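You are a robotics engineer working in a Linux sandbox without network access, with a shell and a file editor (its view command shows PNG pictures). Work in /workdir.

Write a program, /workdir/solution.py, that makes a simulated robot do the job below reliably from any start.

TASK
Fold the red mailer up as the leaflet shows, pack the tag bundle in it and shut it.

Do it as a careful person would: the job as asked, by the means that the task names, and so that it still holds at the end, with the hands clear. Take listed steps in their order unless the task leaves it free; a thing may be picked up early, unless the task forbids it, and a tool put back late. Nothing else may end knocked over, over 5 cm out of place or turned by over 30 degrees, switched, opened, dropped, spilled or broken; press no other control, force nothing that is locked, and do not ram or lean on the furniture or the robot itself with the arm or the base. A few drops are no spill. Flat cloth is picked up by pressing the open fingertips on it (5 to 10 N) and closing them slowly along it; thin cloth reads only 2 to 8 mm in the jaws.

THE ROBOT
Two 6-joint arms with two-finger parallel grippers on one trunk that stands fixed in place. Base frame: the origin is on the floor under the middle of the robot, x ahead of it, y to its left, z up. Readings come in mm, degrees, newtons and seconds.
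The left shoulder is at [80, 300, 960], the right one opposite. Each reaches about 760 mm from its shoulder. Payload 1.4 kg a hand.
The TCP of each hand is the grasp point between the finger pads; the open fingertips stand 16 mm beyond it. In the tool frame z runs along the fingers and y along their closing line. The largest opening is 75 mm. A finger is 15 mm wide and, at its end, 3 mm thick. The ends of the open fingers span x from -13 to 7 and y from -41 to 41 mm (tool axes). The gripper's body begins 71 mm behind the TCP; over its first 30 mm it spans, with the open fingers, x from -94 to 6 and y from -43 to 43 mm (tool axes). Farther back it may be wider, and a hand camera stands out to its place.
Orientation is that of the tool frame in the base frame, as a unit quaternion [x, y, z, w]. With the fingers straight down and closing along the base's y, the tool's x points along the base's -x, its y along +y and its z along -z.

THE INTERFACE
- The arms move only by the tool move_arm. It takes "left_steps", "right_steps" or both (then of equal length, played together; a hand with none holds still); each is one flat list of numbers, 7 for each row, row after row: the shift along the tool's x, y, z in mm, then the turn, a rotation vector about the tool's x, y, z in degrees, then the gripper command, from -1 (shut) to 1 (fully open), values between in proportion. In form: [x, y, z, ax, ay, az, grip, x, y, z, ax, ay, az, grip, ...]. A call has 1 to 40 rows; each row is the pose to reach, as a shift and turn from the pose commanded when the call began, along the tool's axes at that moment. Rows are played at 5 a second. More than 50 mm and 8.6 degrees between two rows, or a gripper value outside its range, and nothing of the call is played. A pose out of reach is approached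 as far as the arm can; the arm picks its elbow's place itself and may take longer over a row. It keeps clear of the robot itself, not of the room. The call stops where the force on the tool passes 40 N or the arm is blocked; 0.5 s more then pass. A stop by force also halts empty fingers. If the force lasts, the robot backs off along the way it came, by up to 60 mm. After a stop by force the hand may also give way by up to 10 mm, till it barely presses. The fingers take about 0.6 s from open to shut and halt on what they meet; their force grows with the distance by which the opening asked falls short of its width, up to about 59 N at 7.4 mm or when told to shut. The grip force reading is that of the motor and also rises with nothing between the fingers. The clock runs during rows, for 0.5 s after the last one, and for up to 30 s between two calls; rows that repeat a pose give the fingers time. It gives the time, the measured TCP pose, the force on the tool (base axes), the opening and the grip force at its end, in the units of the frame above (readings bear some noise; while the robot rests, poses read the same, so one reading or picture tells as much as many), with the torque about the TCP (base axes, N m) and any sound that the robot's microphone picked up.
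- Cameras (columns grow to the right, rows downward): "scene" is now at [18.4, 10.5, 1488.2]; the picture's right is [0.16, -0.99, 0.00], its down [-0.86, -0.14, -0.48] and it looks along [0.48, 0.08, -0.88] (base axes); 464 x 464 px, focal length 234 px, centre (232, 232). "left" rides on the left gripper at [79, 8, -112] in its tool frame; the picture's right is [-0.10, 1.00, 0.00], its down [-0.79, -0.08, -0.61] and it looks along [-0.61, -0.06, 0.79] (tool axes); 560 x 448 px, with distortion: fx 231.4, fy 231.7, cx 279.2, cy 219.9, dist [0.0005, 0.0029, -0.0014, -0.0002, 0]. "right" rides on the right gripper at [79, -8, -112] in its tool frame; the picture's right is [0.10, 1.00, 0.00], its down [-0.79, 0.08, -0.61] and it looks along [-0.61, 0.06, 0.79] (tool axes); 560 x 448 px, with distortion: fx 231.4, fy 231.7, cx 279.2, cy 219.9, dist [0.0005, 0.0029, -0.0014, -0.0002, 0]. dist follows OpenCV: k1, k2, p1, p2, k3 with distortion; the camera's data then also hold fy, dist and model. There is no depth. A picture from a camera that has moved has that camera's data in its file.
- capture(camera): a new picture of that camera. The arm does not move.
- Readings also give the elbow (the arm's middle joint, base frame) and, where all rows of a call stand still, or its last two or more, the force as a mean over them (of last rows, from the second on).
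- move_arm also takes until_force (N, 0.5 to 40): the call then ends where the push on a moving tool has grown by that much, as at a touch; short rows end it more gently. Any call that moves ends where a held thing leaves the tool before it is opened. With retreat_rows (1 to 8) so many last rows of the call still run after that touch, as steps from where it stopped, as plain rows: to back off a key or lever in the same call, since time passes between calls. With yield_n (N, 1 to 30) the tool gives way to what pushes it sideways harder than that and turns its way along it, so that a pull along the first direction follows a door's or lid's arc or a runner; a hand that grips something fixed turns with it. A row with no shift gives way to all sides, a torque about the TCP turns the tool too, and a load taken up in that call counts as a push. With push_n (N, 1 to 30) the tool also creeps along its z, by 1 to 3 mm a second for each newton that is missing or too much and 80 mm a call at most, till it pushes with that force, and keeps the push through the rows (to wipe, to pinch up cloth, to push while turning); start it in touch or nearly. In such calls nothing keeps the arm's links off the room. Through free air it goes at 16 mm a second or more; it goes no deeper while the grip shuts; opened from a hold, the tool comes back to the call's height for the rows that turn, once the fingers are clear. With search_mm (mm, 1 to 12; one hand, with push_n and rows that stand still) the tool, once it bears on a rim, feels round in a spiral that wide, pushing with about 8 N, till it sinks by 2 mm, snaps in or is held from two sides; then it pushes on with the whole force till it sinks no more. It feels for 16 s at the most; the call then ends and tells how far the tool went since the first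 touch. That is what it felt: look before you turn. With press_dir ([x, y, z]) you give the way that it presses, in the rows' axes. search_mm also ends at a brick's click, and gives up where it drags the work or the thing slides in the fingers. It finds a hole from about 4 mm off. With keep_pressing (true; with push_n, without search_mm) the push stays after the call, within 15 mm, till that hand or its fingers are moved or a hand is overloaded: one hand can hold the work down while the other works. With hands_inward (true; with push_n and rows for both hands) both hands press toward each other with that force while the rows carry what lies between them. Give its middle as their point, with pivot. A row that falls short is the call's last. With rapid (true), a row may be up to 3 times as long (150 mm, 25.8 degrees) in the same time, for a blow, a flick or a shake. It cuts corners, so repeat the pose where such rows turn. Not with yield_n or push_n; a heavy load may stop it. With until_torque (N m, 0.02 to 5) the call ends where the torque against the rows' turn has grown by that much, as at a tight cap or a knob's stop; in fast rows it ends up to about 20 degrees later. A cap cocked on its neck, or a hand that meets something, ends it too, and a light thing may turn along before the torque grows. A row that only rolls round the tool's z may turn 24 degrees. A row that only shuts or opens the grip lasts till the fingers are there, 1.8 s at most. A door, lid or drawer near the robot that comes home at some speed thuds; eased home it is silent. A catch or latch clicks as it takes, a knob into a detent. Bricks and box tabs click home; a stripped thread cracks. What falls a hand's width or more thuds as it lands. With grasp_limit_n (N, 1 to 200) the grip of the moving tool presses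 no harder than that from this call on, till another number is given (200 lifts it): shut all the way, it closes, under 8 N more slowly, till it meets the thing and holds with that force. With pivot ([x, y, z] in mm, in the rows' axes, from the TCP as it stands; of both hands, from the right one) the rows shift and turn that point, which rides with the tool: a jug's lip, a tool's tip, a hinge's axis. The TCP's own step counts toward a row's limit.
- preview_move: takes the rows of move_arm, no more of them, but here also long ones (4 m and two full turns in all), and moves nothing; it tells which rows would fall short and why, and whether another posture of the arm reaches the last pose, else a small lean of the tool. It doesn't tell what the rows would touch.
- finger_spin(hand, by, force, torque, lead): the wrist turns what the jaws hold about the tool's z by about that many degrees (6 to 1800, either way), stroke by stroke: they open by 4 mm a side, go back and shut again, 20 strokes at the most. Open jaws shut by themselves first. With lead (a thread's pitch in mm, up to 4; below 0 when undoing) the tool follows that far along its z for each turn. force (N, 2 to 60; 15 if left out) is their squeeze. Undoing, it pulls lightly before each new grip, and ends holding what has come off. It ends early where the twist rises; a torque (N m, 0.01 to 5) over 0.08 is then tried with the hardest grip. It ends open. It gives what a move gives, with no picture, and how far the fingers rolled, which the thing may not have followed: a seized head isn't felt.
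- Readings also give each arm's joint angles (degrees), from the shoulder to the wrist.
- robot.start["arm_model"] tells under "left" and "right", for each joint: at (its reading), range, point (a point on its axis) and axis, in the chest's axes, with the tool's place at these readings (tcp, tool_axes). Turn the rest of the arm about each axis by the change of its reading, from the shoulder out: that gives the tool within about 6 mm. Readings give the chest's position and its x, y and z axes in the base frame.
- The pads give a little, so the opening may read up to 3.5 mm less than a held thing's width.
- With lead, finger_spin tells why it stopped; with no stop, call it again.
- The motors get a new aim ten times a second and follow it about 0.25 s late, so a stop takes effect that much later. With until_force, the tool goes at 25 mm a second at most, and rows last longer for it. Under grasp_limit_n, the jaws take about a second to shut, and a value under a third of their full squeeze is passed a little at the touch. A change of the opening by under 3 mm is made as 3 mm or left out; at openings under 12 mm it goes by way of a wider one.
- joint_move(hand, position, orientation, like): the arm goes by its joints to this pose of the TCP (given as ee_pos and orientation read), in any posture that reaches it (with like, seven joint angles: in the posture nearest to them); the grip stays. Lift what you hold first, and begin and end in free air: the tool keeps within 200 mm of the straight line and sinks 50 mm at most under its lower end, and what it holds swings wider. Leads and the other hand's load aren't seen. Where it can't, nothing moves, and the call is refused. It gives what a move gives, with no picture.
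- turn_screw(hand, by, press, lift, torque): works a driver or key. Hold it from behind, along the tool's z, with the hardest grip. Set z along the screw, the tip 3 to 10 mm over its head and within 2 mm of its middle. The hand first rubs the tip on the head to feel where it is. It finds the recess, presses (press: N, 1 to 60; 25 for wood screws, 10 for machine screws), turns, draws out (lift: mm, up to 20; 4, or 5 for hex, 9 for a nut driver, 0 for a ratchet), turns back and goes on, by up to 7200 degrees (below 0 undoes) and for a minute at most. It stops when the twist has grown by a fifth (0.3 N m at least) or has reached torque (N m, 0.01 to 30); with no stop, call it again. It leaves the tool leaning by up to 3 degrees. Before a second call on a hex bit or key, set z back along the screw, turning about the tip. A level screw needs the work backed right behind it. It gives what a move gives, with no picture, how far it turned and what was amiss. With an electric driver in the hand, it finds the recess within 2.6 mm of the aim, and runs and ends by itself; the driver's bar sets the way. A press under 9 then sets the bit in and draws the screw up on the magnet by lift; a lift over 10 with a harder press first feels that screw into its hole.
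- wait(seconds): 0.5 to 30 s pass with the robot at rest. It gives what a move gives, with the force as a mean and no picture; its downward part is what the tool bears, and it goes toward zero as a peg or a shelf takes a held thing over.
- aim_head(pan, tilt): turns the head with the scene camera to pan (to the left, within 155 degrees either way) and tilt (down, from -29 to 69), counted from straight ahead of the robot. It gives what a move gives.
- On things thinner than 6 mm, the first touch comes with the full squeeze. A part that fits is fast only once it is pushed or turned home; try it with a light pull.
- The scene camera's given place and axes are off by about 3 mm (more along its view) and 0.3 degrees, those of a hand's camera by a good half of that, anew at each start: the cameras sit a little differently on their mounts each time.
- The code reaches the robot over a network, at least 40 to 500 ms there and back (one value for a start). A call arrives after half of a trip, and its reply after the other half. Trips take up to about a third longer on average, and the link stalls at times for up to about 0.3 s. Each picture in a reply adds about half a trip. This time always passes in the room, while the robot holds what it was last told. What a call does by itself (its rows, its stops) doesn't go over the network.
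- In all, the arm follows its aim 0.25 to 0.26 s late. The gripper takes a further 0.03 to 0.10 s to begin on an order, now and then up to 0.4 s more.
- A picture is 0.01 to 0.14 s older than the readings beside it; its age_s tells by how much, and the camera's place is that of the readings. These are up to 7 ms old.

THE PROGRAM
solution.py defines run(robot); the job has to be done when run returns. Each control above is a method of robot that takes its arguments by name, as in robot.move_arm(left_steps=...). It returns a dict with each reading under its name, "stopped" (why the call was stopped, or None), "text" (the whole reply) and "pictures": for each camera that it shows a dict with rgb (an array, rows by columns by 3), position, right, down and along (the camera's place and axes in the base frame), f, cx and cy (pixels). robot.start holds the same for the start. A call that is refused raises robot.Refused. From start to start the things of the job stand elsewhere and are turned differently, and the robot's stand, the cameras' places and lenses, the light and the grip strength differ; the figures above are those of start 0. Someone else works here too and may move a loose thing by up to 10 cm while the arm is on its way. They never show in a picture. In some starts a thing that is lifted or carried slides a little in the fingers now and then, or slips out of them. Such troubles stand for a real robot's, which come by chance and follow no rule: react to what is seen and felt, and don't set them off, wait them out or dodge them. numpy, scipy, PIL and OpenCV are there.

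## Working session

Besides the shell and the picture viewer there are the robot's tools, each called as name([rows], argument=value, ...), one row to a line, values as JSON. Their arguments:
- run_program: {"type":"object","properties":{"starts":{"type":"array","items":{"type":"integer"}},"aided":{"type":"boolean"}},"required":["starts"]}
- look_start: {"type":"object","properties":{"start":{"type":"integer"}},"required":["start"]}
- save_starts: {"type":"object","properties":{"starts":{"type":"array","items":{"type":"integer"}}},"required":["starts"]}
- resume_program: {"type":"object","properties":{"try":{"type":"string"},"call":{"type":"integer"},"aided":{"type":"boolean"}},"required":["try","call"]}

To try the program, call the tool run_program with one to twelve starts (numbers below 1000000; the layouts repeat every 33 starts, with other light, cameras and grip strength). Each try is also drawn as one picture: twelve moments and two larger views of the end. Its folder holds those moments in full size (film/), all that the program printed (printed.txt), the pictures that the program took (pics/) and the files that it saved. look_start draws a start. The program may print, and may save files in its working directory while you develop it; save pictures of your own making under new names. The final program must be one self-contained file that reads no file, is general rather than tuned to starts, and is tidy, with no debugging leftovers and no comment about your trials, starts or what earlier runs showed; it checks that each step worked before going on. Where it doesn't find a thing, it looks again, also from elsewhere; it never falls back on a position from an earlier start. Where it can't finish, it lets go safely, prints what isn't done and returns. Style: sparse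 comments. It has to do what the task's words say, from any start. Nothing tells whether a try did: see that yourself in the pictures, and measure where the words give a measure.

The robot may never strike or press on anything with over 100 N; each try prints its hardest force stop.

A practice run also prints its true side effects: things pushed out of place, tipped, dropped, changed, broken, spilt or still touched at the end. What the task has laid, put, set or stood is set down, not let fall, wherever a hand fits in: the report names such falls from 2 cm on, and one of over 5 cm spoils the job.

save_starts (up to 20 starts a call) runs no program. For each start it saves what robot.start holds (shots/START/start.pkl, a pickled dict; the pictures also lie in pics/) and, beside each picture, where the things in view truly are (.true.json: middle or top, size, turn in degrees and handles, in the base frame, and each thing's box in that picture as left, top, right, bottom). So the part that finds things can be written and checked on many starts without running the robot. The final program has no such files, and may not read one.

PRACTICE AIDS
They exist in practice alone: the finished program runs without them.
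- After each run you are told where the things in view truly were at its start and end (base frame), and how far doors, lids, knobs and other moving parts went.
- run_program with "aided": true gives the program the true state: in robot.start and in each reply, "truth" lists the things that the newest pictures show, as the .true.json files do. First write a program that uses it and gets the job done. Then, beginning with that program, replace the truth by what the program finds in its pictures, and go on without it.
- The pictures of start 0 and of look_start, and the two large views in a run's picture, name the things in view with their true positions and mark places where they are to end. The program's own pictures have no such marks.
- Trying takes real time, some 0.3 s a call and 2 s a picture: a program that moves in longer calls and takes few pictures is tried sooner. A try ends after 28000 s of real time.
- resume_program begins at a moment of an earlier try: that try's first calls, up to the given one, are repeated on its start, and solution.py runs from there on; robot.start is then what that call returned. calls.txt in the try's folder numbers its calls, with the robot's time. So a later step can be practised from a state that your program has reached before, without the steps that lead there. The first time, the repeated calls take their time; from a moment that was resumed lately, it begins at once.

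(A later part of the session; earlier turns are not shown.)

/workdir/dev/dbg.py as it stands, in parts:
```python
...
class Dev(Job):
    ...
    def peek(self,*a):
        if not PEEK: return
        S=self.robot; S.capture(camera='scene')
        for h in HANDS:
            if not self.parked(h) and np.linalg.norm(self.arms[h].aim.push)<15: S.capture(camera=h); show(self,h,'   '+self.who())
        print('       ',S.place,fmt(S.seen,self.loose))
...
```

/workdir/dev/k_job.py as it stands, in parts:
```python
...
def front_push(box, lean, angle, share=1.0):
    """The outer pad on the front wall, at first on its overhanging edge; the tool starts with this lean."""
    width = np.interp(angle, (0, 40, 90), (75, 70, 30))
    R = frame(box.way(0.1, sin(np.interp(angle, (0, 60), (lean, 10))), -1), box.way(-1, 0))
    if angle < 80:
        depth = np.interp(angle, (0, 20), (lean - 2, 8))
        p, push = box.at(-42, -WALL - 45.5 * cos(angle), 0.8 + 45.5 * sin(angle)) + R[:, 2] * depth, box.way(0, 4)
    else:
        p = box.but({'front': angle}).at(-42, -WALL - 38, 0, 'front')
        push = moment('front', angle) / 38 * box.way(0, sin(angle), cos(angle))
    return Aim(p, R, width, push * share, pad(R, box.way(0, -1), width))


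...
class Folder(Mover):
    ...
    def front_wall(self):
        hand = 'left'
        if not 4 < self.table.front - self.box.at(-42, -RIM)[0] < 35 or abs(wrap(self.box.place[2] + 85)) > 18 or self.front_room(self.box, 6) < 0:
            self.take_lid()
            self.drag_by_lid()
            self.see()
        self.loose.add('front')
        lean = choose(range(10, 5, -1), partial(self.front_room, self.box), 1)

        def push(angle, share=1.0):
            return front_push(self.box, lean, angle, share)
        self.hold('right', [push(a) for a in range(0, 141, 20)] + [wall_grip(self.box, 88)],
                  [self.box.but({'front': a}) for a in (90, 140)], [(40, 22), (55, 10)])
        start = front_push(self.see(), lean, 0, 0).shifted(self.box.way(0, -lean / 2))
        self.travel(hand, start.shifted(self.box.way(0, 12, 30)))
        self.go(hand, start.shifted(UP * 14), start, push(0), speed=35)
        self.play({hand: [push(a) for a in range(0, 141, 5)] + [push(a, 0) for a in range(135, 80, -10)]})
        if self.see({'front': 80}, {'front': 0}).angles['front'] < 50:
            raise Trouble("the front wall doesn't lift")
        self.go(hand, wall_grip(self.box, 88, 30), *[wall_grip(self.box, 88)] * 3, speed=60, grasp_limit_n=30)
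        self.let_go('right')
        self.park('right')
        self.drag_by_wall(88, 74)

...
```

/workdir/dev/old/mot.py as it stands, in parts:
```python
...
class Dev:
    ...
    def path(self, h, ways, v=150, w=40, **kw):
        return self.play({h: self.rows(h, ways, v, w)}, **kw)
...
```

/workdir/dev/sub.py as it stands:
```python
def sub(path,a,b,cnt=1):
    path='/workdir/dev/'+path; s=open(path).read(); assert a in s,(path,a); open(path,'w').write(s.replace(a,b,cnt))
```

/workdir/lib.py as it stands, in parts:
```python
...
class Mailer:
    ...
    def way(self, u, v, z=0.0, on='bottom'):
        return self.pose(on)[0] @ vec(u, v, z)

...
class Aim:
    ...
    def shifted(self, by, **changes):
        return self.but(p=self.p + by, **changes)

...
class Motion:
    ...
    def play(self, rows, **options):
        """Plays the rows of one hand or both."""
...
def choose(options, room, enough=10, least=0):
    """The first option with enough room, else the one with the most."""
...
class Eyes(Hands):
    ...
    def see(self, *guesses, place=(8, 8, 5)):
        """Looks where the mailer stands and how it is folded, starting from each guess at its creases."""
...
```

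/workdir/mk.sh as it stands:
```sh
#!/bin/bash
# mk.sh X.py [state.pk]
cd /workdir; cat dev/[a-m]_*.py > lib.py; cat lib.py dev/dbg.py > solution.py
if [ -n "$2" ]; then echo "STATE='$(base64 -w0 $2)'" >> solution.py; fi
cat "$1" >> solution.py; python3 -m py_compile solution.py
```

```bash
cd /workdir && ls runs/081_start2 | grep -v see | head -20; python3 sheet.py 083_start2 133_left 136_left 145_left 148_left 151_left 154_left -c 3 -s 0.9; ls runs/083_start2/pics | head -50 | tr '\n' ' '
```

```text
calls.txt
film
film.png
out.txt
pics
printed.txt
solution.py
state0.pk
state1.pk
state2.pk
143_scene.json 143_scene.png 145_scene.json 145_scene.png 146_right.json 146_right.png 149_scene.json 149_scene.png 150_right.json 150_right.png 152_scene.json 152_scene.png 153_left.json 153_left.png 155_scene.json 155_scene.png 156_left.json 156_left.png 158_scene.json 158_scene.png 159_left.json 159_left.png 161_scene.json 161_scene.png 162_left.json 162_left.png 164_scene.json 164_scene.png 165_left.json 165_left.png 167_scene.json 167_scene.png 168_left.json 168_left.png 170_scene.json 170_scene.png 171_left.json 171_left.png 173_scene.json 173_scene.png 174_left.json 174_left.png 176_scene.json 176_scene.png 177_left.json 177_left.png 179_scene.json 179_scene.png 180_left.json 180_left.png Traceback (most recent call last):
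  File "/workdir/sheet.py", line 25, in <module>
    while len(ims)%c: ims.append(ims[0]*0)
          ~~~~~~~~^~
ZeroDivisionError: integer modulo by zero
```

```bash
cd /workdir && python3 sheet.py 083_start2 159_left 162_left 168_left 171_left 174_left 177_left -c 3 -s 0.9; cat > dev/x3.py <<'EOF'
USE_TRUTH=False; ONCE=True; STOP=2
EOF
./mk.sh dev/x3.py runs/081_start2/state2.pk
```

```text
(no output)
```

View /workdir/v/a.png

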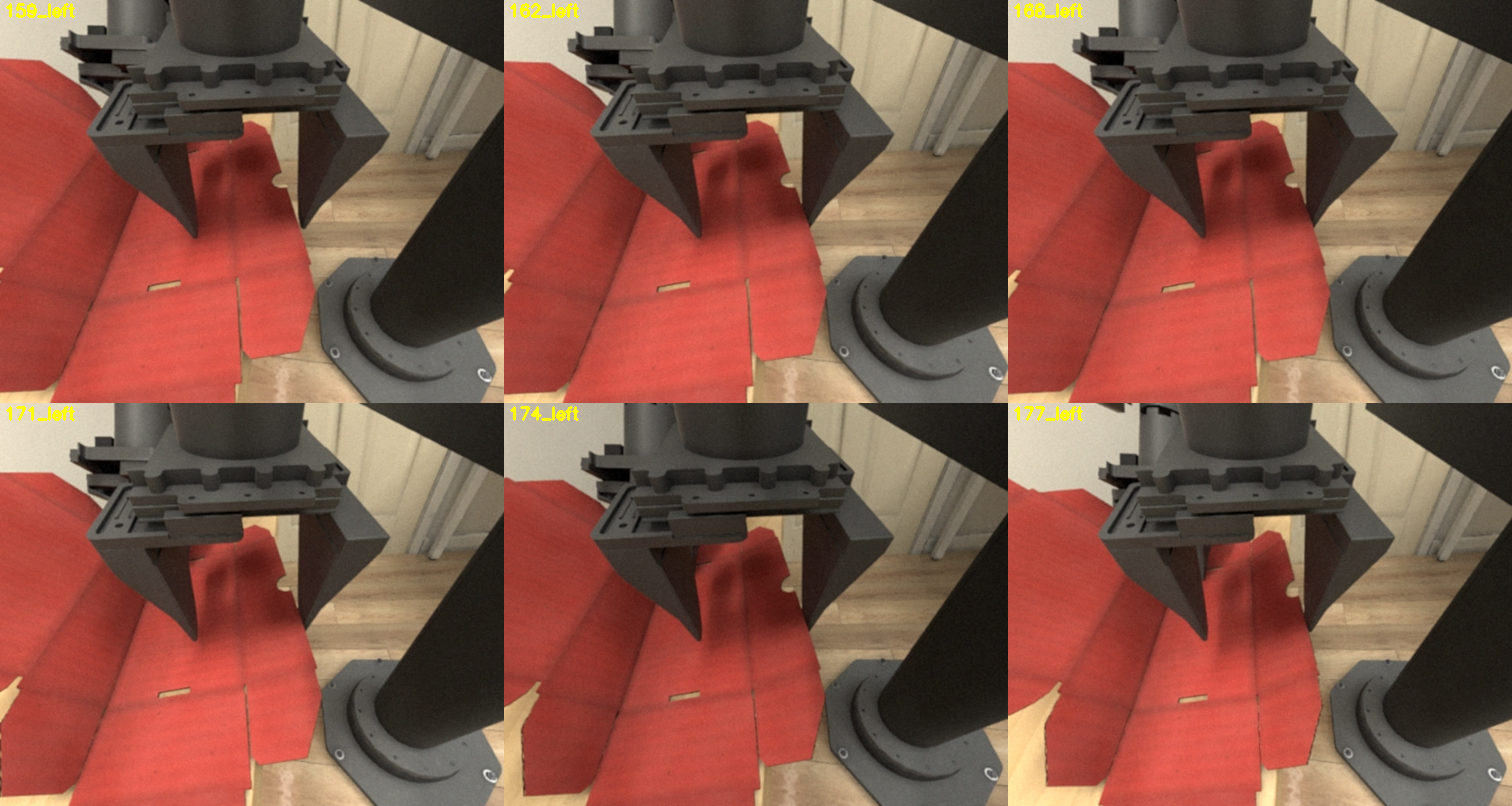

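resume_program(try="081_start2", call=117, aided=true)

```text
start 2: the program ran to its end; ended at 249 s after 13 calls; force stops 0; side effects: tag mailer is still touched; picture: runs/084_start2/film.png
truly, at the start (base frame, mm): red mailer middle [465.0, 103.0, 741.0], turned 27.0 degrees; tag bundle middle [714.0, -44.0, 751.0], turned 168.0 degrees; red mailer inside top [463.0, 106.0, 742.0], turned 27.0 degrees; red mailer left lid wing middle [322.0, 186.0, 741.0], turned to 0.0 degrees (shut 90.0, open 0.0); red mailer left back ear middle [347.0, 119.0, 741.0], turned to 0.0 degrees (shut 90.0, open 0.0); red mailer lid middle [402.0, 226.0, 741.0], turned to -0.0 degrees (shut 90.0, open 0.0); red mailer back wall middle [433.0, 165.0, 741.0], turned to -0.0 degrees (shut 90.0, open 0.0); red mailer tuck flap middle [373.0, 284.0, 741.0], turned to -0.0 degrees (shut 90.0, open 0.0); red mailer left outer wall middle [372.0, 55.0, 741.0], turned to -0.0 degrees (shut 90.0, open 0.0); red mailer left wall top middle [349.0, 44.0, 741.0], turned to -0.0 degrees (shut 90.0, open 0.0); red mailer left inner wall middle [327.0, 32.0, 741.0], turned to -0.0 degrees (shut 90.0, open 0.0); red mailer right lid wing middle [481.0, 268.0, 741.0], turned to 0.0 degrees (shut 90.0, open 0.0); red mailer right back ear middle [521.0, 208.0, 741.0], turned to 0.0 degrees (shut 90.0, open 0.0); red mailer left front ear middle [409.0, -2.0, 741.0], turned to -0.0 degrees (shut 90.0, open 0.0); red mailer front wall middle [497.0, 41.0, 741.0], turned to 0.0 degrees (shut 90.0, open 0.0); red mailer right outer wall middle [558.0, 150.0, 741.0], turned to -0.0 degrees (shut 90.0, open 0.0)
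truly, at the end (base frame, mm): red mailer middle [397.0, 101.0, 741.0], turned -80.0 degrees; tag bundle middle [585.0, -78.0, 751.0], turned 170.0 degrees; red mailer inside top [400.0, 102.0, 742.0], turned -80.0 degrees; red mailer right outer wall middle [415.0, -2.0, 741.0], turned to 0.0 degrees (shut 90.0, open 0.0); red mailer right back ear middle [467.0, 14.0, 761.0], turned to -0.9 degrees (shut 90.0, open 0.0); red mailer right wall top middle [419.0, -27.0, 741.0], turned to 0.3 degrees (shut 90.0, open 0.0); red mailer front wall middle [328.0, 89.0, 741.0], turned to 0.7 degrees (shut 90.0, open 0.0); red mailer back wall middle [450.0, 111.0, 763.0], turned to 68.2 degrees (shut 90.0, open 0.0); red mailer left front ear middle [313.0, 185.0, 742.0], turned to 0.7 degrees (shut 90.0, open 0.0); red mailer right front ear middle [347.0, -7.0, 741.0], turned to 0.1 degrees (shut 90.0, open 0.0); red mailer right inner wall middle [424.0, -52.0, 741.0], turned to 0.1 degrees (shut 90.0, open 0.0); red mailer left outer wall middle [378.0, 204.0, 741.0], turned to 0.4 degrees (shut 90.0, open 0.0); red mailer right lid wing middle [502.0, 29.0, 822.0], turned to 0.1 degrees (shut 90.0, open 0.0); red mailer left wall top middle [374.0, 229.0, 741.0], turned to -0.0 degrees (shut 90.0, open 0.0); red mailer left back ear middle [433.0, 207.0, 761.0], turned to -0.9 degrees (shut 90.0, open 0.0); red mailer lid middle [486.0, 117.0, 821.0], turned to -15.1 degrees (shut 90.0, open 0.0)
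truly, parts that move: red mailer left lid wing turns from 90 (shut) to 0 (open) degrees: 0 at the start, 0 to 0.1 on the way, 0.1 at the end; red mailer left back ear turns from 90 (shut) to 0 (open) degrees: 0 at the start, -0.9 to 0 on the way, -0.9 at the end; red mailer lid turns from 90 (shut) to 0 (open) degrees: -0 at the start, -15.1 to -0 on the way, -15.1 at the end; red mailer back wall turns from 90 (shut) to 0 (open) degrees: -0 at the start, -0 to 69.4 on the way, 68.2 at the end; red mailer tuck flap turns from 90 (shut) to 0 (open) degrees: -0 at the start, -0 to 1.4 on the way, 1.4 at the end; red mailer left outer wall turns from 90 (shut) to 0 (open) degrees: -0 at the start, -0 to 0.6 on the way, 0.4 at the end; red mailer left wall top turns from 90 (shut) to 0 (open) degrees: -0 at the start, -0 to -0 on the way, -0 at the end; red mailer left inner wall turns from 90 (shut) to 0 (open) degrees: -0 at the start, -0 to -0 on the way, -0 at the end
```

```bash
cd /workdir && python3 - <<'EOF'
import sys; sys.path.insert(0,'dev')
from sub import sub
sub('k_job.py','''        depth = np.interp(angle, (0, 20), (lean - 2, 8))''','''        depth = np.interp(angle, (30, 70), (lean - 2, 8))''')
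sub('k_job.py','''        lean = choose(range(10, 5, -1), partial(self.front_room, self.box), 1)''','''        lean = choose(range(16, 5, -1), partial(self.front_room, self.box), 1)''')
sub('k_job.py','''[(40, 22), (55, 10)])
        start = front_push(self.see(), lean, 0, 0).shifted(self.box.way(0, -lean / 2))''','''[(40, 22), (55, 10)], 24)
        start = front_push(self.see(), lean, 0, 0).shifted(self.box.way(0, -lean / 2))''')
sub('k_job.py','''        self.play({hand: [push(a) for a in range(0, 141, 5)] + [push(a, 0) for a in range(135, 80, -10)]})''','''        self.play({hand: [push(a) for a in np.r_[0, 0:40:2.5]]})
        self.peek()  #D
        self.play({hand: [push(a) for a in range(40, 141, 5)] + [push(a, 0) for a in range(135, 80, -10)]})''')
EOF
./mk.sh dev/x3.py runs/081_start2/state2.pk
```

```text
(no output)
```

resume_program(try="081_start2", call=117, aided=true)

```text
start 2: the program ran to its end; ended at 274 s after 24 calls; force stops 0; side effects: none; picture: runs/085_start2/film.png
truly, at the start (base frame, mm): red mailer middle [465.0, 103.0, 741.0], turned 27.0 degrees; tag bundle middle [714.0, -44.0, 751.0], turned 168.0 degrees; red mailer inside top [463.0, 106.0, 742.0], turned 27.0 degrees; red mailer left lid wing middle [322.0, 186.0, 741.0], turned to 0.0 degrees (shut 90.0, open 0.0); red mailer left back ear middle [347.0, 119.0, 741.0], turned to 0.0 degrees (shut 90.0, open 0.0); red mailer lid middle [402.0, 226.0, 741.0], turned to -0.0 degrees (shut 90.0, open 0.0); red mailer back wall middle [433.0, 165.0, 741.0], turned to -0.0 degrees (shut 90.0, open 0.0); red mailer tuck flap middle [373.0, 284.0, 741.0], turned to -0.0 degrees (shut 90.0, open 0.0); red mailer left outer wall middle [372.0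, 55.0, 741.0], turned to -0.0 degrees (shut 90.0, open 0.0); red mailer left wall top middle [349.0, 44.0, 741.0], turned to -0.0 degrees (shut 90.0, open 0.0); red mailer left inner wall middle [327.0, 32.0, 741.0], turned to -0.0 degrees (shut 90.0, open 0.0); red mailer right lid wing middle [481.0, 268.0, 741.0], turned to 0.0 degrees (shut 90.0, open 0.0); red mailer right back ear middle [521.0, 208.0, 741.0], turned to 0.0 degrees (shut 90.0, open 0.0); red mailer left front ear middle [409.0, -2.0, 741.0], turned to -0.0 degrees (shut 90.0, open 0.0); red mailer front wall middle [497.0, 41.0, 741.0], turned to 0.0 degrees (shut 90.0, open 0.0); red mailer right outer wall middle [558.0, 150.0, 741.0], turned to -0.0 degrees (shut 90.0, open 0.0)
truly, at the end (base frame, mm): red mailer middle [409.0, 102.0, 741.0], turned -90.0 degrees; tag bundle middle [585.0, -78.0, 751.0], turned 170.0 degrees; red mailer inside top [413.0, 102.0, 742.0], turned -90.0 degrees; red mailer left inner wall middle [408.0, 257.0, 741.0], turned to -0.0 degrees (shut 90.0, open 0.0); red mailer left front ear middle [354.0, 200.0, 761.0], turned to -1.2 degrees (shut 90.0, open 0.0); red mailer left wall top middle [408.0, 232.0, 741.0], turned to 0.0 degrees (shut 90.0, open 0.0); red mailer left outer wall middle [408.0, 206.0, 741.0], turned to 0.1 degrees (shut 90.0, open 0.0); red mailer left lid wing middle [500.0, 191.0, 822.0], turned to 0.1 degrees (shut 90.0, open 0.0); red mailer left back ear middle [463.0, 200.0, 761.0], turned to -0.9 degrees (shut 90.0, open 0.0)
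truly, parts that move: red mailer left lid wing turns from 90 (shut) to 0 (open) degrees: 0 at the start, 0 to 0.1 on the way, 0.1 at the end; red mailer left back ear turns from 90 (shut) to 0 (open) degrees: 0 at the start, -0.9 to 0 on the way, -0.9 at the end; red mailer lid turns from 90 (shut) to 0 (open) degrees: -0 at the start, -15.1 to -0 on the way, -15.1 at the end; red mailer back wall turns from 90 (shut) to 0 (open) degrees: -0 at the start, -0 to 69.4 on the way, 68 at the end; red mailer tuck flap turns from 90 (shut) to 0 (open) degrees: -0 at the start, -0 to 1.4 on the way, 1.4 at the end; red mailer left outer wall turns from 90 (shut) to 0 (open) degrees: -0 at the start, -0 to 0.6 on the way, 0.1 at the end; red mailer left wall top turns from 90 (shut) to 0 (open) degrees: -0 at the start, -0 to -0 on the way, 0 at the end; red mailer left inner wall turns from 90 (shut) to 0 (open) degrees: -0 at the start, -0 to -0 on the way, -0 at the end
```

```bash
cd /workdir && ./o | cut -c1-200
```

```text
runs/085_start2
== 2 front wall call 117 t=225 cpu=0
 120 hold sr [394.  99. -77.] e[ 0.2  0.  -0. ] 0.95/426 front=1 back=69 lid=-14
 124 front_wall sr [394. 100. -77.] e[0.1 0.2 0. ] 0.94/322 front=1 back=69 lid=-14
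129    front_wall l at[-43.6 -79.6  13.9] err[-2.8 -0.2 -2.1] push[0.7 2.9 6.7] F[-0.2  3.4  3.6] w72.1
        [395. 100. -79.] front=33 back=69 lid=-15
 133 front_wall slr [397. 100. -80.] e[-0.3 -1.  -0.3] 0.95/384 front=77 back=68 lid=-15
 141 attempt s [410. 103. -90.] e[ 0.7  0.6 -0.4] 0.97/388 front=65? back=66? lid=-13?
The mailer is packed and shut.
== end call 141 t=274 cpu=2
```

```bash
cd /workdir
./mk.sh dev/x1.py && echo built
```

```text
built
```

run_program(starts=[2,3,5,13,18,22], aided=true)

```text
start 2: the program ran to its end; ended at 418 s after 228 calls; force stops 0; side effects: tag mailer left front ear is still touched; tag mailer left back ear is still touched; picture: runs/086_start2/film.png
truly, at the start (base frame, mm): red mailer middle [465.0, 103.0, 741.0], turned 27.0 degrees; tag bundle middle [714.0, -44.0, 751.0], turned 168.0 degrees; red mailer inside top [463.0, 106.0, 742.0], turned 27.0 degrees; red mailer left lid wing middle [322.0, 186.0, 741.0], turned to 0.0 degrees (shut 90.0, open 0.0); red mailer left back ear middle [347.0, 119.0, 741.0], turned to 0.0 degrees (shut 90.0, open 0.0); red mailer lid middle [402.0, 226.0, 741.0], turned to -0.0 degrees (shut 90.0, open 0.0); red mailer back wall middle [433.0, 165.0, 741.0], turned to -0.0 degrees (shut 90.0, open 0.0); red mailer tuck flap middle [373.0, 284.0, 741.0], turned to -0.0 degrees (shut 90.0, open 0.0); red mailer left outer wall middle [372.0, 55.0, 741.0], turned to -0.0 degrees (shut 90.0, open 0.0); red mailer left wall top middle [349.0, 44.0, 741.0], turned to -0.0 degrees (shut 90.0, open 0.0); red mailer left inner wall middle [327.0, 32.0, 741.0], turned to -0.0 degrees (shut 90.0, open 0.0); red mailer right lid wing middle [481.0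, 268.0, 741.0], turned to 0.0 degrees (shut 90.0, open 0.0); red mailer right back ear middle [521.0, 208.0, 741.0], turned to 0.0 degrees (shut 90.0, open 0.0); red mailer left front ear middle [409.0, -2.0, 741.0], turned to -0.0 degrees (shut 90.0, open 0.0); red mailer front wall middle [497.0, 41.0, 741.0], turned to 0.0 degrees (shut 90.0, open 0.0); red mailer right outer wall middle [558.0, 150.0, 741.0], turned to -0.0 degrees (shut 90.0, open 0.0)
truly, at the end (base frame, mm): red mailer middle [410.0, 105.0, 741.0], turned -90.0 degrees; tag bundle middle [584.0, -77.0, 751.0], turned 170.0 degrees; red mailer inside top [414.0, 105.0, 742.0], turned -90.0 degrees; red mailer left front ear middle [383.0, 177.0, 762.0], turned to 108.7 degrees (shut 90.0, open 0.0); red mailer left back ear middle [436.0, 178.0, 762.0], turned to 107.3 degrees (shut 90.0, open 0.0); red mailer right wall top middle [411.0, 25.0, 789.0], turned to 64.0 degrees (shut 90.0, open 0.0); red mailer right lid wing middle [468.0, 16.0, 832.0], turned to 0.0 degrees (shut 90.0, open 0.0); red mailer left outer wall middle [409.0, 210.0, 741.0], turned to 1.0 degrees (shut 90.0, open 0.0); red mailer back wall middle [456.0, 106.0, 765.0], turned to 92.0 degrees (shut 90.0, open 0.0); red mailer front wall middle [365.0, 105.0, 764.0], turned to 91.1 degrees (shut 90.0, open 0.0); red mailer left lid wing middle [467.0, 195.0, 833.0], turned to 0.0 degrees (shut 90.0, open 0.0); red mailer right outer wall middle [411.0, 24.0, 765.0], turned to 87.4 degrees (shut 90.0, open 0.0); red mailer right inner wall middle [411.0, 43.0, 774.0], turned to 72.7 degrees (shut 90.0, open 0.0); red mailer left wall top middle [409.0, 236.0, 742.0], turned to 0.0 degrees (shut 90.0, open 0.0);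 red mailer lid middle [467.0, 106.0, 831.0], turned to -17.7 degrees (shut 90.0, open 0.0); red mailer left inner wall middle [409.0, 261.0, 742.0], turned to -0.0 degrees (shut 90.0, open 0.0)
truly, parts that move: red mailer left lid wing turns from 90 (shut) to 0 (open) degrees: 0 at the start, 0 to 0.1 on the way, 0 at the end; red mailer left back ear turns from 90 (shut) to 0 (open) degrees: 0 at the start, -7.5 to 107.3 on the way, 107.3 at the end; red mailer lid turns from 90 (shut) to 0 (open) degrees: -0 at the start, -46.2 to 27.7 on the way, -17.7 at the end; red mailer back wall turns from 90 (shut) to 0 (open) degrees: -0 at the start, -0.1 to 141.5 on the way, 92 at the end; red mailer tuck flap turns from 90 (shut) to 0 (open) degrees: -0 at the start, -0 to 5.4 on the way, 1.2 at the end; red mailer left outer wall turns from 90 (shut) to 0 (open) degrees: -0 at the start, -0 to 1 on the way, 1 at the end; red mailer left wall top turns from 90 (shut) to 0 (open) degrees: -0 at the start, -0 to -0 on the way, 0 at the end; red mailer left inner wall turns from 90 (shut) to 0 (open) degrees: -0 at the start, -0 to -0 on the way, -0 at the end

start 3: the program ran to its end; ended at 496 s after 242 calls; force stops 0; side effects: tag mailer left front ear is still touched; tag mailer left back ear is still touched; picture: runs/086_start3/film.png
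truly, at the start (base frame, mm): red mailer middle [401.0, 114.0, 741.0], turned -94.0 degrees; tag bundle middle [529.0, -128.0, 751.0], turned 156.0 degrees; red mailer inside top [405.0, 114.0, 742.0], turned -94.0 degrees; red mailer left front ear middle [341.0, 217.0, 741.0], turned to -0.0 degrees (shut 90.0, open 0.0); red mailer left outer wall middle [409.0, 218.0, 741.0], turned to -0.0 degrees (shut 90.0, open 0.0); red mailer front wall middle [332.0, 119.0, 741.0], turned to 0.0 degrees (shut 90.0, open 0.0); red mailer left wall top middle [411.0, 244.0, 741.0], turned to -0.0 degrees (shut 90.0, open 0.0); red mailer left inner wall middle [413.0, 269.0, 741.0], turned to 0.0 degrees (shut 90.0, open 0.0); red mailer left back ear middle [476.0, 207.0, 741.0], turned to 0.0 degrees (shut 90.0, open 0.0); red mailer back wall middle [470.0, 109.0, 741.0], turned to -0.0 degrees (shut 90.0, open 0.0); red mailer right front ear middle [326.0, 22.0, 741.0], turned to -0.0 degrees (shut 90.0, open 0.0); red mailer right outer wall middle [393.0, 10.0, 741.0], turned to -0.0 degrees (shut 90.0, open 0.0); red mailer left lid wing middle [547.0, 193.0, 741.0], turned to 0.0 degrees (shut 90.0, open 0.0); red mailer lid middle [539.0, 104.0, 741.0], turned to -0.0 degrees (shut 90.0, open 0.0); red mailer right wall top middle [391.0, -16.0, 741.0], turned to -0.0 degrees (shut 90.0, open 0.0); red mailer right back ear middle [461.0, 12.0, 741.0], turned to 0.0 degrees (shut 90.0, open 0.0)
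truly, at the end (base frame, mm): red mailer middle [414.0, 73.0, 741.0], turned -90.0 degrees; tag bundle middle [549.0, -128.0, 751.0], turned -92.0 degrees; red mailer inside top [418.0, 73.0, 742.0], turned -90.0 degrees; red mailer left front ear middle [388.0, 150.0, 762.0], turned to 93.3 degrees (shut 90.0, open 0.0); red mailer left back ear middle [441.0, 151.0, 763.0], turned to 90.0 degrees (shut 90.0, open 0.0); red mailer right wall top middle [415.0, -10.0, 789.0], turned to 56.2 degrees (shut 90.0, open 0.0); red mailer left outer wall middle [414.0, 177.0, 741.0], turned to 1.0 degrees (shut 90.0, open 0.0); red mailer right lid wing middle [479.0, -17.0, 831.0], turned to -0.4 degrees (shut 90.0, open 0.0); red mailer right inner wall middle [415.0, 12.0, 780.0], turned to 65.5 degrees (shut 90.0, open 0.0); red mailer left lid wing middle [478.0, 162.0, 831.0], turned to 0.0 degrees (shut 90.0, open 0.0); red mailer front wall middle [369.0, 72.0, 764.0], turned to 92.1 degrees (shut 90.0, open 0.0); red mailer left wall top middle [414.0, 203.0, 742.0], turned to 0.2 degrees (shut 90.0, open 0.0); red mailer back wall middle [461.0, 73.0, 765.0], turned to 88.2 degrees (shut 90.0, open 0.0); red mailer right outer wall middle [415.0, -10.0, 765.0], turned to 85.2 degrees (shut 90.0, open 0.0); red mailer right back ear middle [442.0, -6.0, 763.0], turned to 88.9 degrees (shut 90.0, open 0.0); red mailer lid middle [478.0, 73.0, 830.0], turned to -18.9 degrees (shut 90.0, open 0.0)
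truly, parts that move: red mailer left front ear turns from 90 (shut) to 0 (open) degrees: -0 at the start, -1.4 to 96 on the way, 93.3 at the end; red mailer left outer wall turns from 90 (shut) to 0 (open) degrees: -0 at the start, -0 to 1 on the way, 1 at the end; red mailer front wall turns from 90 (shut) to 0 (open) degrees: 0 at the start, 0 to 92.5 on the way, 92.1 at the end; red mailer left wall top turns from 90 (shut) to 0 (open) degrees: -0 at the start, -0 to 0.2 on the way, 0.2 at the end; red mailer left inner wall turns from 90 (shut) to 0 (open) degrees: 0 at the start, 0 to 0 on the way, 0 at the end; red mailer left back ear turns from 90 (shut) to 0 (open) degrees: 0 at the start, -5.2 to 93.3 on the way, 90 at the end; red mailer back wall turns from 90 (shut) to 0 (open) degrees: -0 at the start, -0 to 140.1 on the way, 88.2 at the end; red mailer right front ear turns from 90 (shut) to 0 (open) degrees: -0 at the start, -1.4 to 91.2 on the way, 89.9 at the end

start 5: the program ran to its end; ended at 779 s after 426 calls; force stops 0; side effects: none; picture: runs/086_start5/film.png
truly, at the start (base frame, mm): red mailer middle [536.0, 289.0, 741.0], turned 25.0 degrees; tag bundle middle [541.0, 38.0, 751.0], turned 135.0 degrees; red mailer inside top [534.0, 292.0, 742.0], turned 25.0 degrees; red mailer left lid wing middle [396.0, 377.0, 741.0], turned to 0.0 degrees (shut 90.0, open 0.0); red mailer left back ear middle [419.0, 309.0, 741.0], turned to 0.0 degrees (shut 90.0, open 0.0); red mailer left inner wall middle [395.0, 223.0, 741.0], turned to -0.0 degrees (shut 90.0, open 0.0); red mailer left wall top middle [418.0, 234.0, 741.0], turned to -0.0 degrees (shut 90.0, open 0.0); red mailer left outer wall middle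 [441.0, 245.0, 741.0], turned to -0.0 degrees (shut 90.0, open 0.0); red mailer lid middle [478.0, 414.0, 741.0], turned to -0.0 degrees (shut 90.0, open 0.0); red mailer tuck flap middle [450.0, 473.0, 741.0], turned to -0.0 degrees (shut 90.0, open 0.0); red mailer back wall middle [506.0, 352.0, 741.0], turned to -0.0 degrees (shut 90.0, open 0.0); red mailer left front ear middle [476.0, 186.0, 741.0], turned to -0.0 degrees (shut 90.0, open 0.0); red mailer right lid wing middle [558.0, 453.0, 741.0], turned to 0.0 degrees (shut 90.0, open 0.0); red mailer front wall middle [565.0, 226.0, 741.0], turned to 0.0 degrees (shut 90.0, open 0.0); red mailer right back ear middle [596.0, 391.0, 741.0], turned to 0.0 degrees (shut 90.0, open 0.0); red mailer right outer wall middle [631.0, 333.0, 741.0], turned to -0.0 degrees (shut 90.0, open 0.0)
truly, at the end (base frame, mm): red mailer left wall top middle [412.0, 183.0, 788.0], turned to 92.6 degrees (shut 90.0, open 0.0); red mailer left front ear middle [385.0, 181.0, 763.0], turned to 89.4 degrees (shut 90.0, open 0.0); red mailer left outer wall middle [412.0, 185.0, 765.0], turned to 89.4 degrees (shut 90.0, open 0.0); red mailer left lid wing middle [412.0, 177.0, 769.0], turned to 88.7 degrees (shut 90.0, open 0.0); red mailer left inner wall middle [412.0, 180.0, 765.0], turned to 86.5 degrees (shut 90.0, open 0.0)
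truly, parts that move: red mailer left lid wing turns from 90 (shut) to 0 (open) degrees: 0 at the start, 0 to 168.2 on the way, 88.7 at the end; red mailer left back ear turns from 90 (shut) to 0 (open) degrees: 0 at the start, -2.5 to 103.2 on the way, 89.4 at the end; red mailer left inner wall turns from 90 (shut) to 0 (open) degrees: -0 at the start, -0 to 112.9 on the way, 86.5 at the end; red mailer left wall top turns from 90 (shut) to 0 (open) degrees: -0 at the start, -0 to 102.8 on the way, 92.6 at the end; red mailer left outer wall turns from 90 (shut) to 0 (open) degrees: -0 at the start, -0.3 to 90.6 on the way, 89.4 at the end; red mailer lid turns from 90 (shut) to 0 (open) degrees: -0 at the start, -43 to 91.4 on the way, 91.4 at the end; red mailer tuck flap turns from 90 (shut) to 0 (open) degrees: -0 at the start, -0 to 116.7 on the way, 88 at the end; red mailer back wall turns from 90 (shut) to 0 (open) degrees: -0 at the start, -0.1 to 138.8 on the way, 91.2 at the end

start 13: the program ran to its end; ended at 681 s after 404 calls; force stops 0; side effects: tag mailer right dust is still touched; picture: runs/086_start13/film.png
truly, at the start (base frame, mm): red mailer middle [482.0, 44.0, 741.0], turned -93.0 degrees; tag bundle middle [500.0, -129.0, 753.0], turned -62.0 degrees; red mailer inside top [486.0, 44.0, 742.0], turned -93.0 degrees; red mailer left front ear middle [419.0, 145.0, 741.0], turned to -0.0 degrees (shut 90.0, open 0.0); red mailer right front ear middle [409.0, -50.0, 741.0], turned to -0.0 degrees (shut 90.0, open 0.0); red mailer right inner wall middle [474.0, -111.0, 741.0], turned to 0.0 degrees (shut 90.0, open 0.0); red mailer left outer wall middle [487.0, 149.0, 741.0], turned to -0.0 degrees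 (shut 90.0, open 0.0); red mailer left wall top middle [488.0, 174.0, 741.0], turned to -0.0 degrees (shut 90.0, open 0.0); red mailer front wall middle [413.0, 48.0, 741.0], turned to -0.0 degrees (shut 90.0, open 0.0); red mailer left inner wall middle [490.0, 200.0, 741.0], turned to -0.0 degrees (shut 90.0, open 0.0); red mailer right wall top middle [475.0, -86.0, 741.0], turned to -0.0 degrees (shut 90.0, open 0.0); red mailer right outer wall middle [477.0, -60.0, 741.0], turned to -0.0 degrees (shut 90.0, open 0.0); red mailer left back ear middle [554.0, 139.0, 741.0], turned to 0.0 degrees (shut 90.0, open 0.0); red mailer right back ear middle [545.0, -57.0, 741.0], turned to 0.0 degrees (shut 90.0, open 0.0); red mailer back wall middle [551.0, 41.0, 741.0], turned to 0.0 degrees (shut 90.0, open 0.0); red mailer left lid wing middle [626.0, 126.0, 741.0], turned to 0.0 degrees (shut 90.0, open 0.0)
truly, at the end (base frame, mm): red mailer middle [395.0, 105.0, 741.0], turned -102.0 degrees; tag bundle middle [392.0, 104.0, 753.0], turned -107.0 degrees; red mailer inside top [399.0, 104.0, 742.0], turned -102.0 degrees; red mailer right lid wing middle [403.0, 21.0, 833.0], turned to 62.3 degrees (shut 90.0, open 0.0); red mailer right wall top middle [378.0, 28.0, 788.0], turned to 92.6 degrees (shut 90.0, open 0.0); red mailer right back ear middle [404.0, 23.0, 763.0], turned to 89.4 degrees (shut 90.0, open 0.0); red mailer right outer wall middle [378.0, 26.0, 765.0], turned to 89.4 degrees (shut 90.0, open 0.0); red mailer right inner wall middle [379.0, 31.0, 765.0], turned to 86.6 degrees (shut 90.0, open 0.0); red mailer right front ear middle [352.0, 34.0, 763.0], turned to 89.4 degrees (shut 90.0, open 0.0); red mailer lid middle [436.0, 96.0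, 833.0], turned to 4.6 degrees (shut 90.0, open 0.0); red mailer tuck flap middle [429.0, 98.0, 898.0], turned to 1.2 degrees (shut 90.0, open 0.0); red mailer back wall middle [440.0, 95.0, 765.0], turned to 90.7 degrees (shut 90.0, open 0.0); red mailer front wall middle [350.0, 115.0, 764.0], turned to 90.0 degrees (shut 90.0, open 0.0); red mailer left wall top middle [412.0, 182.0, 788.0], turned to 97.0 degrees (shut 90.0, open 0.0); red mailer left lid wing middle [455.0, 183.0, 834.0], turned to -3.1 degrees (shut 90.0, open 0.0); red mailer left inner wall middle [412.0, 179.0, 765.0], turned to 82.0 degrees (shut 90.0, open 0.0)
truly, parts that move: red mailer left front ear turns from 90 (shut) to 0 (open) degrees: -0 at the start, -1.2 to 102.5 on the way, 90.1 at the end; red mailer right front ear turns from 90 (shut) to 0 (open) degrees: -0 at the start, -1.2 to 90.6 on the way, 89.4 at the end; red mailer right inner wall turns from 90 (shut) to 0 (open) degrees: 0 at the start, 0 to 112.7 on the way, 86.6 at the end; red mailer left outer wall turns from 90 (shut) to 0 (open) degrees: -0 at the start, -0.1 to 90.6 on the way, 89.5 at the end; red mailer left wall top turns from 90 (shut) to 0 (open) degrees: -0 at the start, -0 to 102.6 on the way, 97 at the end; red mailer front wall turns from 90 (shut) to 0 (open) degrees: -0 at the start, -0 to 90.1 on the way, 90 at the end; red mailer left inner wall turns from 90 (shut) to 0 (open) degrees: -0 at the start, -0 to 113.1 on the way, 82 at the end; red mailer right wall top turns from 90 (shut) to 0 (open) degrees: -0 at the start, -0.1 to 102.9 on the way, 92.6 at the end

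start 18: the program ran to its end; ended at 397 s after 242 calls; force stops 0; side effects: tag mailer left front ear is still touched; tag mailer left back ear is still touched; picture: runs/086_start18/film.png
truly, at the start (base frame, mm): red mailer middle [477.0, 133.0, 741.0], turned -86.0 degrees; tag bundle middle [647.0, -98.0, 751.0], turned 128.0 degrees; red mailer inside top [481.0, 133.0, 742.0], turned -86.0 degrees; red mailer front wall middle [409.0, 128.0, 741.0], turned to 0.0 degrees (shut 90.0, open 0.0); red mailer left front ear middle [403.0, 226.0, 741.0], turned to -0.0 degrees (shut 90.0, open 0.0); red mailer right front ear middle [416.0, 31.0, 741.0], turned to -0.0 degrees (shut 90.0, open 0.0); red mailer left outer wall middle [471.0, 237.0, 741.0], turned to -0.0 degrees (shut 90.0, open 0.0); red mailer left inner wall middle [467.0, 288.0, 741.0], turned to 0.0 degrees (shut 90.0, open 0.0); red mailer right outer wall middle [484.0, 28.0, 741.0], turned to -0.0 degrees (shut 90.0, open 0.0); red mailer right wall top middle [486.0, 3.0, 741.0], turned to -0.0 degrees (shut 90.0, open 0.0); red mailer left back ear middle [539.0, 235.0, 741.0], turned to 0.0 degrees (shut 90.0, open 0.0); red mailer back wall middle [547.0, 137.0, 741.0], turned to -0.0 degrees (shut 90.0, open 0.0); red mailer right inner wall middle [488.0, -22.0, 741.0], turned to 0.0 degrees (shut 90.0, open 0.0); red mailer right back ear middle [552.0, 40.0, 741.0], turned to 0.0 degrees (shut 90.0, open 0.0); red mailer lid middle [615.0, 142.0, 741.0], turned to -0.0 degrees (shut 90.0, open 0.0); red mailer left lid wing middle [611.0, 231.0, 741.0], turned to 0.0 degrees (shut 90.0, open 0.0)
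truly, at the end (base frame, mm): red mailer middle [428.0, 75.0, 741.0], turned -89.0 degrees; tag bundle middle [647.0, -98.0, 751.0], turned 128.0 degrees; red mailer inside top [432.0, 75.0, 742.0], turned -89.0 degrees; red mailer left back ear middle [453.0, 153.0, 762.0], turned to 91.6 degrees (shut 90.0, open 0.0); red mailer left front ear middle [398.0, 151.0, 765.0], turned to 95.9 degrees (shut 90.0, open 0.0); red mailer left outer wall middle [427.0, 180.0, 741.0], turned to 0.8 degrees (shut 90.0, open 0.0); red mailer right wall top middle [429.0, -3.0, 788.0], turned to 92.6 degrees (shut 90.0, open 0.0); red mailer right lid wing middle [487.0, -13.0, 832.0], turned to -0.2 degrees (shut 90.0, open 0.0); red mailer left lid wing middle [485.0, 165.0, 832.0], turned to 0.1 degrees (shut 90.0, open 0.0); red mailer left wall top middle [426.0, 206.0, 742.0], turned to -0.0 degrees (shut 90.0, open 0.0); red mailer back wall middle [473.0, 76.0, 765.0], turned to 91.7 degrees (shut 90.0, open 0.0); red mailer right outer wall middle [429.0, -5.0, 765.0], turned to 90.4 degrees (shut 90.0, open 0.0); red mailer right inner wall middle [428.0, 0.0, 765.0], turned to 86.5 degrees (shut 90.0, open 0.0); red mailer front wall middle [379.0, 75.0, 764.0], turned to 84.4 degrees (shut 90.0, open 0.0); red mailer right front ear middle [400.0, -3.0, 765.0], turned to 90.2 degrees (shut 90.0, open 0.0); red mailer right back ear middle [454.0, -3.0, 762.0], turned to 90.1 degrees (shut 90.0, open 0.0)
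truly, parts that move: red mailer front wall turns from 90 (shut) to 0 (open) degrees: 0 at the start, 0 to 88.4 on the way, 84.4 at the end; red mailer left front ear turns from 90 (shut) to 0 (open) degrees: -0 at the start, -0.9 to 95.9 on the way, 95.9 at the end; red mailer right front ear turns from 90 (shut) to 0 (open) degrees: -0 at the start, -0.9 to 90.7 on the way, 90.2 at the end; red mailer left outer wall turns from 90 (shut) to 0 (open) degrees: -0 at the start, -0.1 to 0.8 on the way, 0.8 at the end; red mailer left inner wall turns from 90 (shut) to 0 (open) degrees: 0 at the start, 0 to 0 on the way, -0 at the end; red mailer right outer wall turns from 90 (shut) to 0 (open) degrees: -0 at the start, -1 to 90.6 on the way, 90.4 at the end; red mailer right wall top turns from 90 (shut) to 0 (open) degrees: -0 at the start, -0 to 97.5 on the way, 92.6 at the end; red mailer left back ear turns from 90 (shut) to 0 (open) degrees: 0 at the start, -5.8 to 91.6 on the way, 91.6 at the end

start 22: the program ran to its end; ended at 676 s after 399 calls; force stops 0; side effects: none; picture: runs/086_start22/film.png
truly, at the start (base frame, mm): red mailer middle [501.0, 202.0, 741.0], turned -86.0 degrees; tag bundle middle [656.0, 15.0, 751.0], turned -73.0 degrees; red mailer inside top [505.0, 202.0, 742.0], turned -86.0 degrees; red mailer front wall middle [432.0, 198.0, 741.0], turned to 0.0 degrees (shut 90.0, open 0.0); red mailer left front ear middle [427.0, 295.0, 741.0], turned to -0.0 degrees (shut 90.0, open 0.0); red mailer right front ear middle [440.0, 100.0, 741.0], turned to -0.0 degrees (shut 90.0, open 0.0); red mailer left outer wall middle [495.0, 306.0, 741.0], turned to -0.0 degrees (shut 90.0, open 0.0); red mailer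 right outer wall middle [508.0, 98.0, 741.0], turned to -0.0 degrees (shut 90.0, open 0.0); red mailer right wall top middle [510.0, 72.0, 741.0], turned to -0.0 degrees (shut 90.0, open 0.0); red mailer left inner wall middle [491.0, 357.0, 741.0], turned to 0.0 degrees (shut 90.0, open 0.0); red mailer right inner wall middle [511.0, 47.0, 741.0], turned to 0.0 degrees (shut 90.0, open 0.0); red mailer back wall middle [571.0, 207.0, 741.0], turned to -0.0 degrees (shut 90.0, open 0.0); red mailer left back ear middle [563.0, 304.0, 741.0], turned to 0.0 degrees (shut 90.0, open 0.0); red mailer right back ear middle [575.0, 109.0, 741.0], turned to 0.0 degrees (shut 90.0, open 0.0)
truly, at the end (base frame, mm): red mailer inside top [422.0, 108.0, 742.0], turned -84.0 degrees; red mailer left wall top middle [410.0, 186.0, 788.0], turned to 94.0 degrees (shut 90.0, open 0.0); red mailer left front ear middle [383.0, 183.0, 763.0], turned to 89.4 degrees (shut 90.0, open 0.0); red mailer left outer wall middle [410.0, 188.0, 765.0], turned to 89.4 degrees (shut 90.0, open 0.0); red mailer left lid wing middle [410.0, 180.0, 769.0], turned to 88.7 degrees (shut 90.0, open 0.0); red mailer left inner wall middle [410.0, 183.0, 765.0], turned to 85.1 degrees (shut 90.0, open 0.0)
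truly, parts that move: red mailer front wall turns from 90 (shut) to 0 (open) degrees: 0 at the start, 0 to 89.5 on the way, 89.1 at the end; red mailer left front ear turns from 90 (shut) to 0 (open) degrees: -0 at the start, -1.1 to 92.1 on the way, 89.4 at the end; red mailer right front ear turns from 90 (shut) to 0 (open) degrees: -0 at the start, -1.1 to 92.5 on the way, 89.4 at the end; red mailer left outer wall turns from 90 (shut) to 0 (open) degrees: -0 at the start, -0.1 to 90.6 on the way, 89.4 at the end; red mailer right outer wall turns from 90 (shut) to 0 (open) degrees: -0 at the start, -3.8 to 90.6 on the way, 89.4 at the end; red mailer right wall top turns from 90 (shut) to 0 (open) degrees: -0 at the start, -0 to 102.9 on the way, 94.2 at the end; red mailer left inner wall turns from 90 (shut) to 0 (open) degrees: 0 at the start, 0 to 112 on the way, 85.1 at the end; red mailer right inner wall turns from 90 (shut) to 0 (open) degrees: 0 at the start, 0 to 106.7 on the way, 84.9 at the end
```

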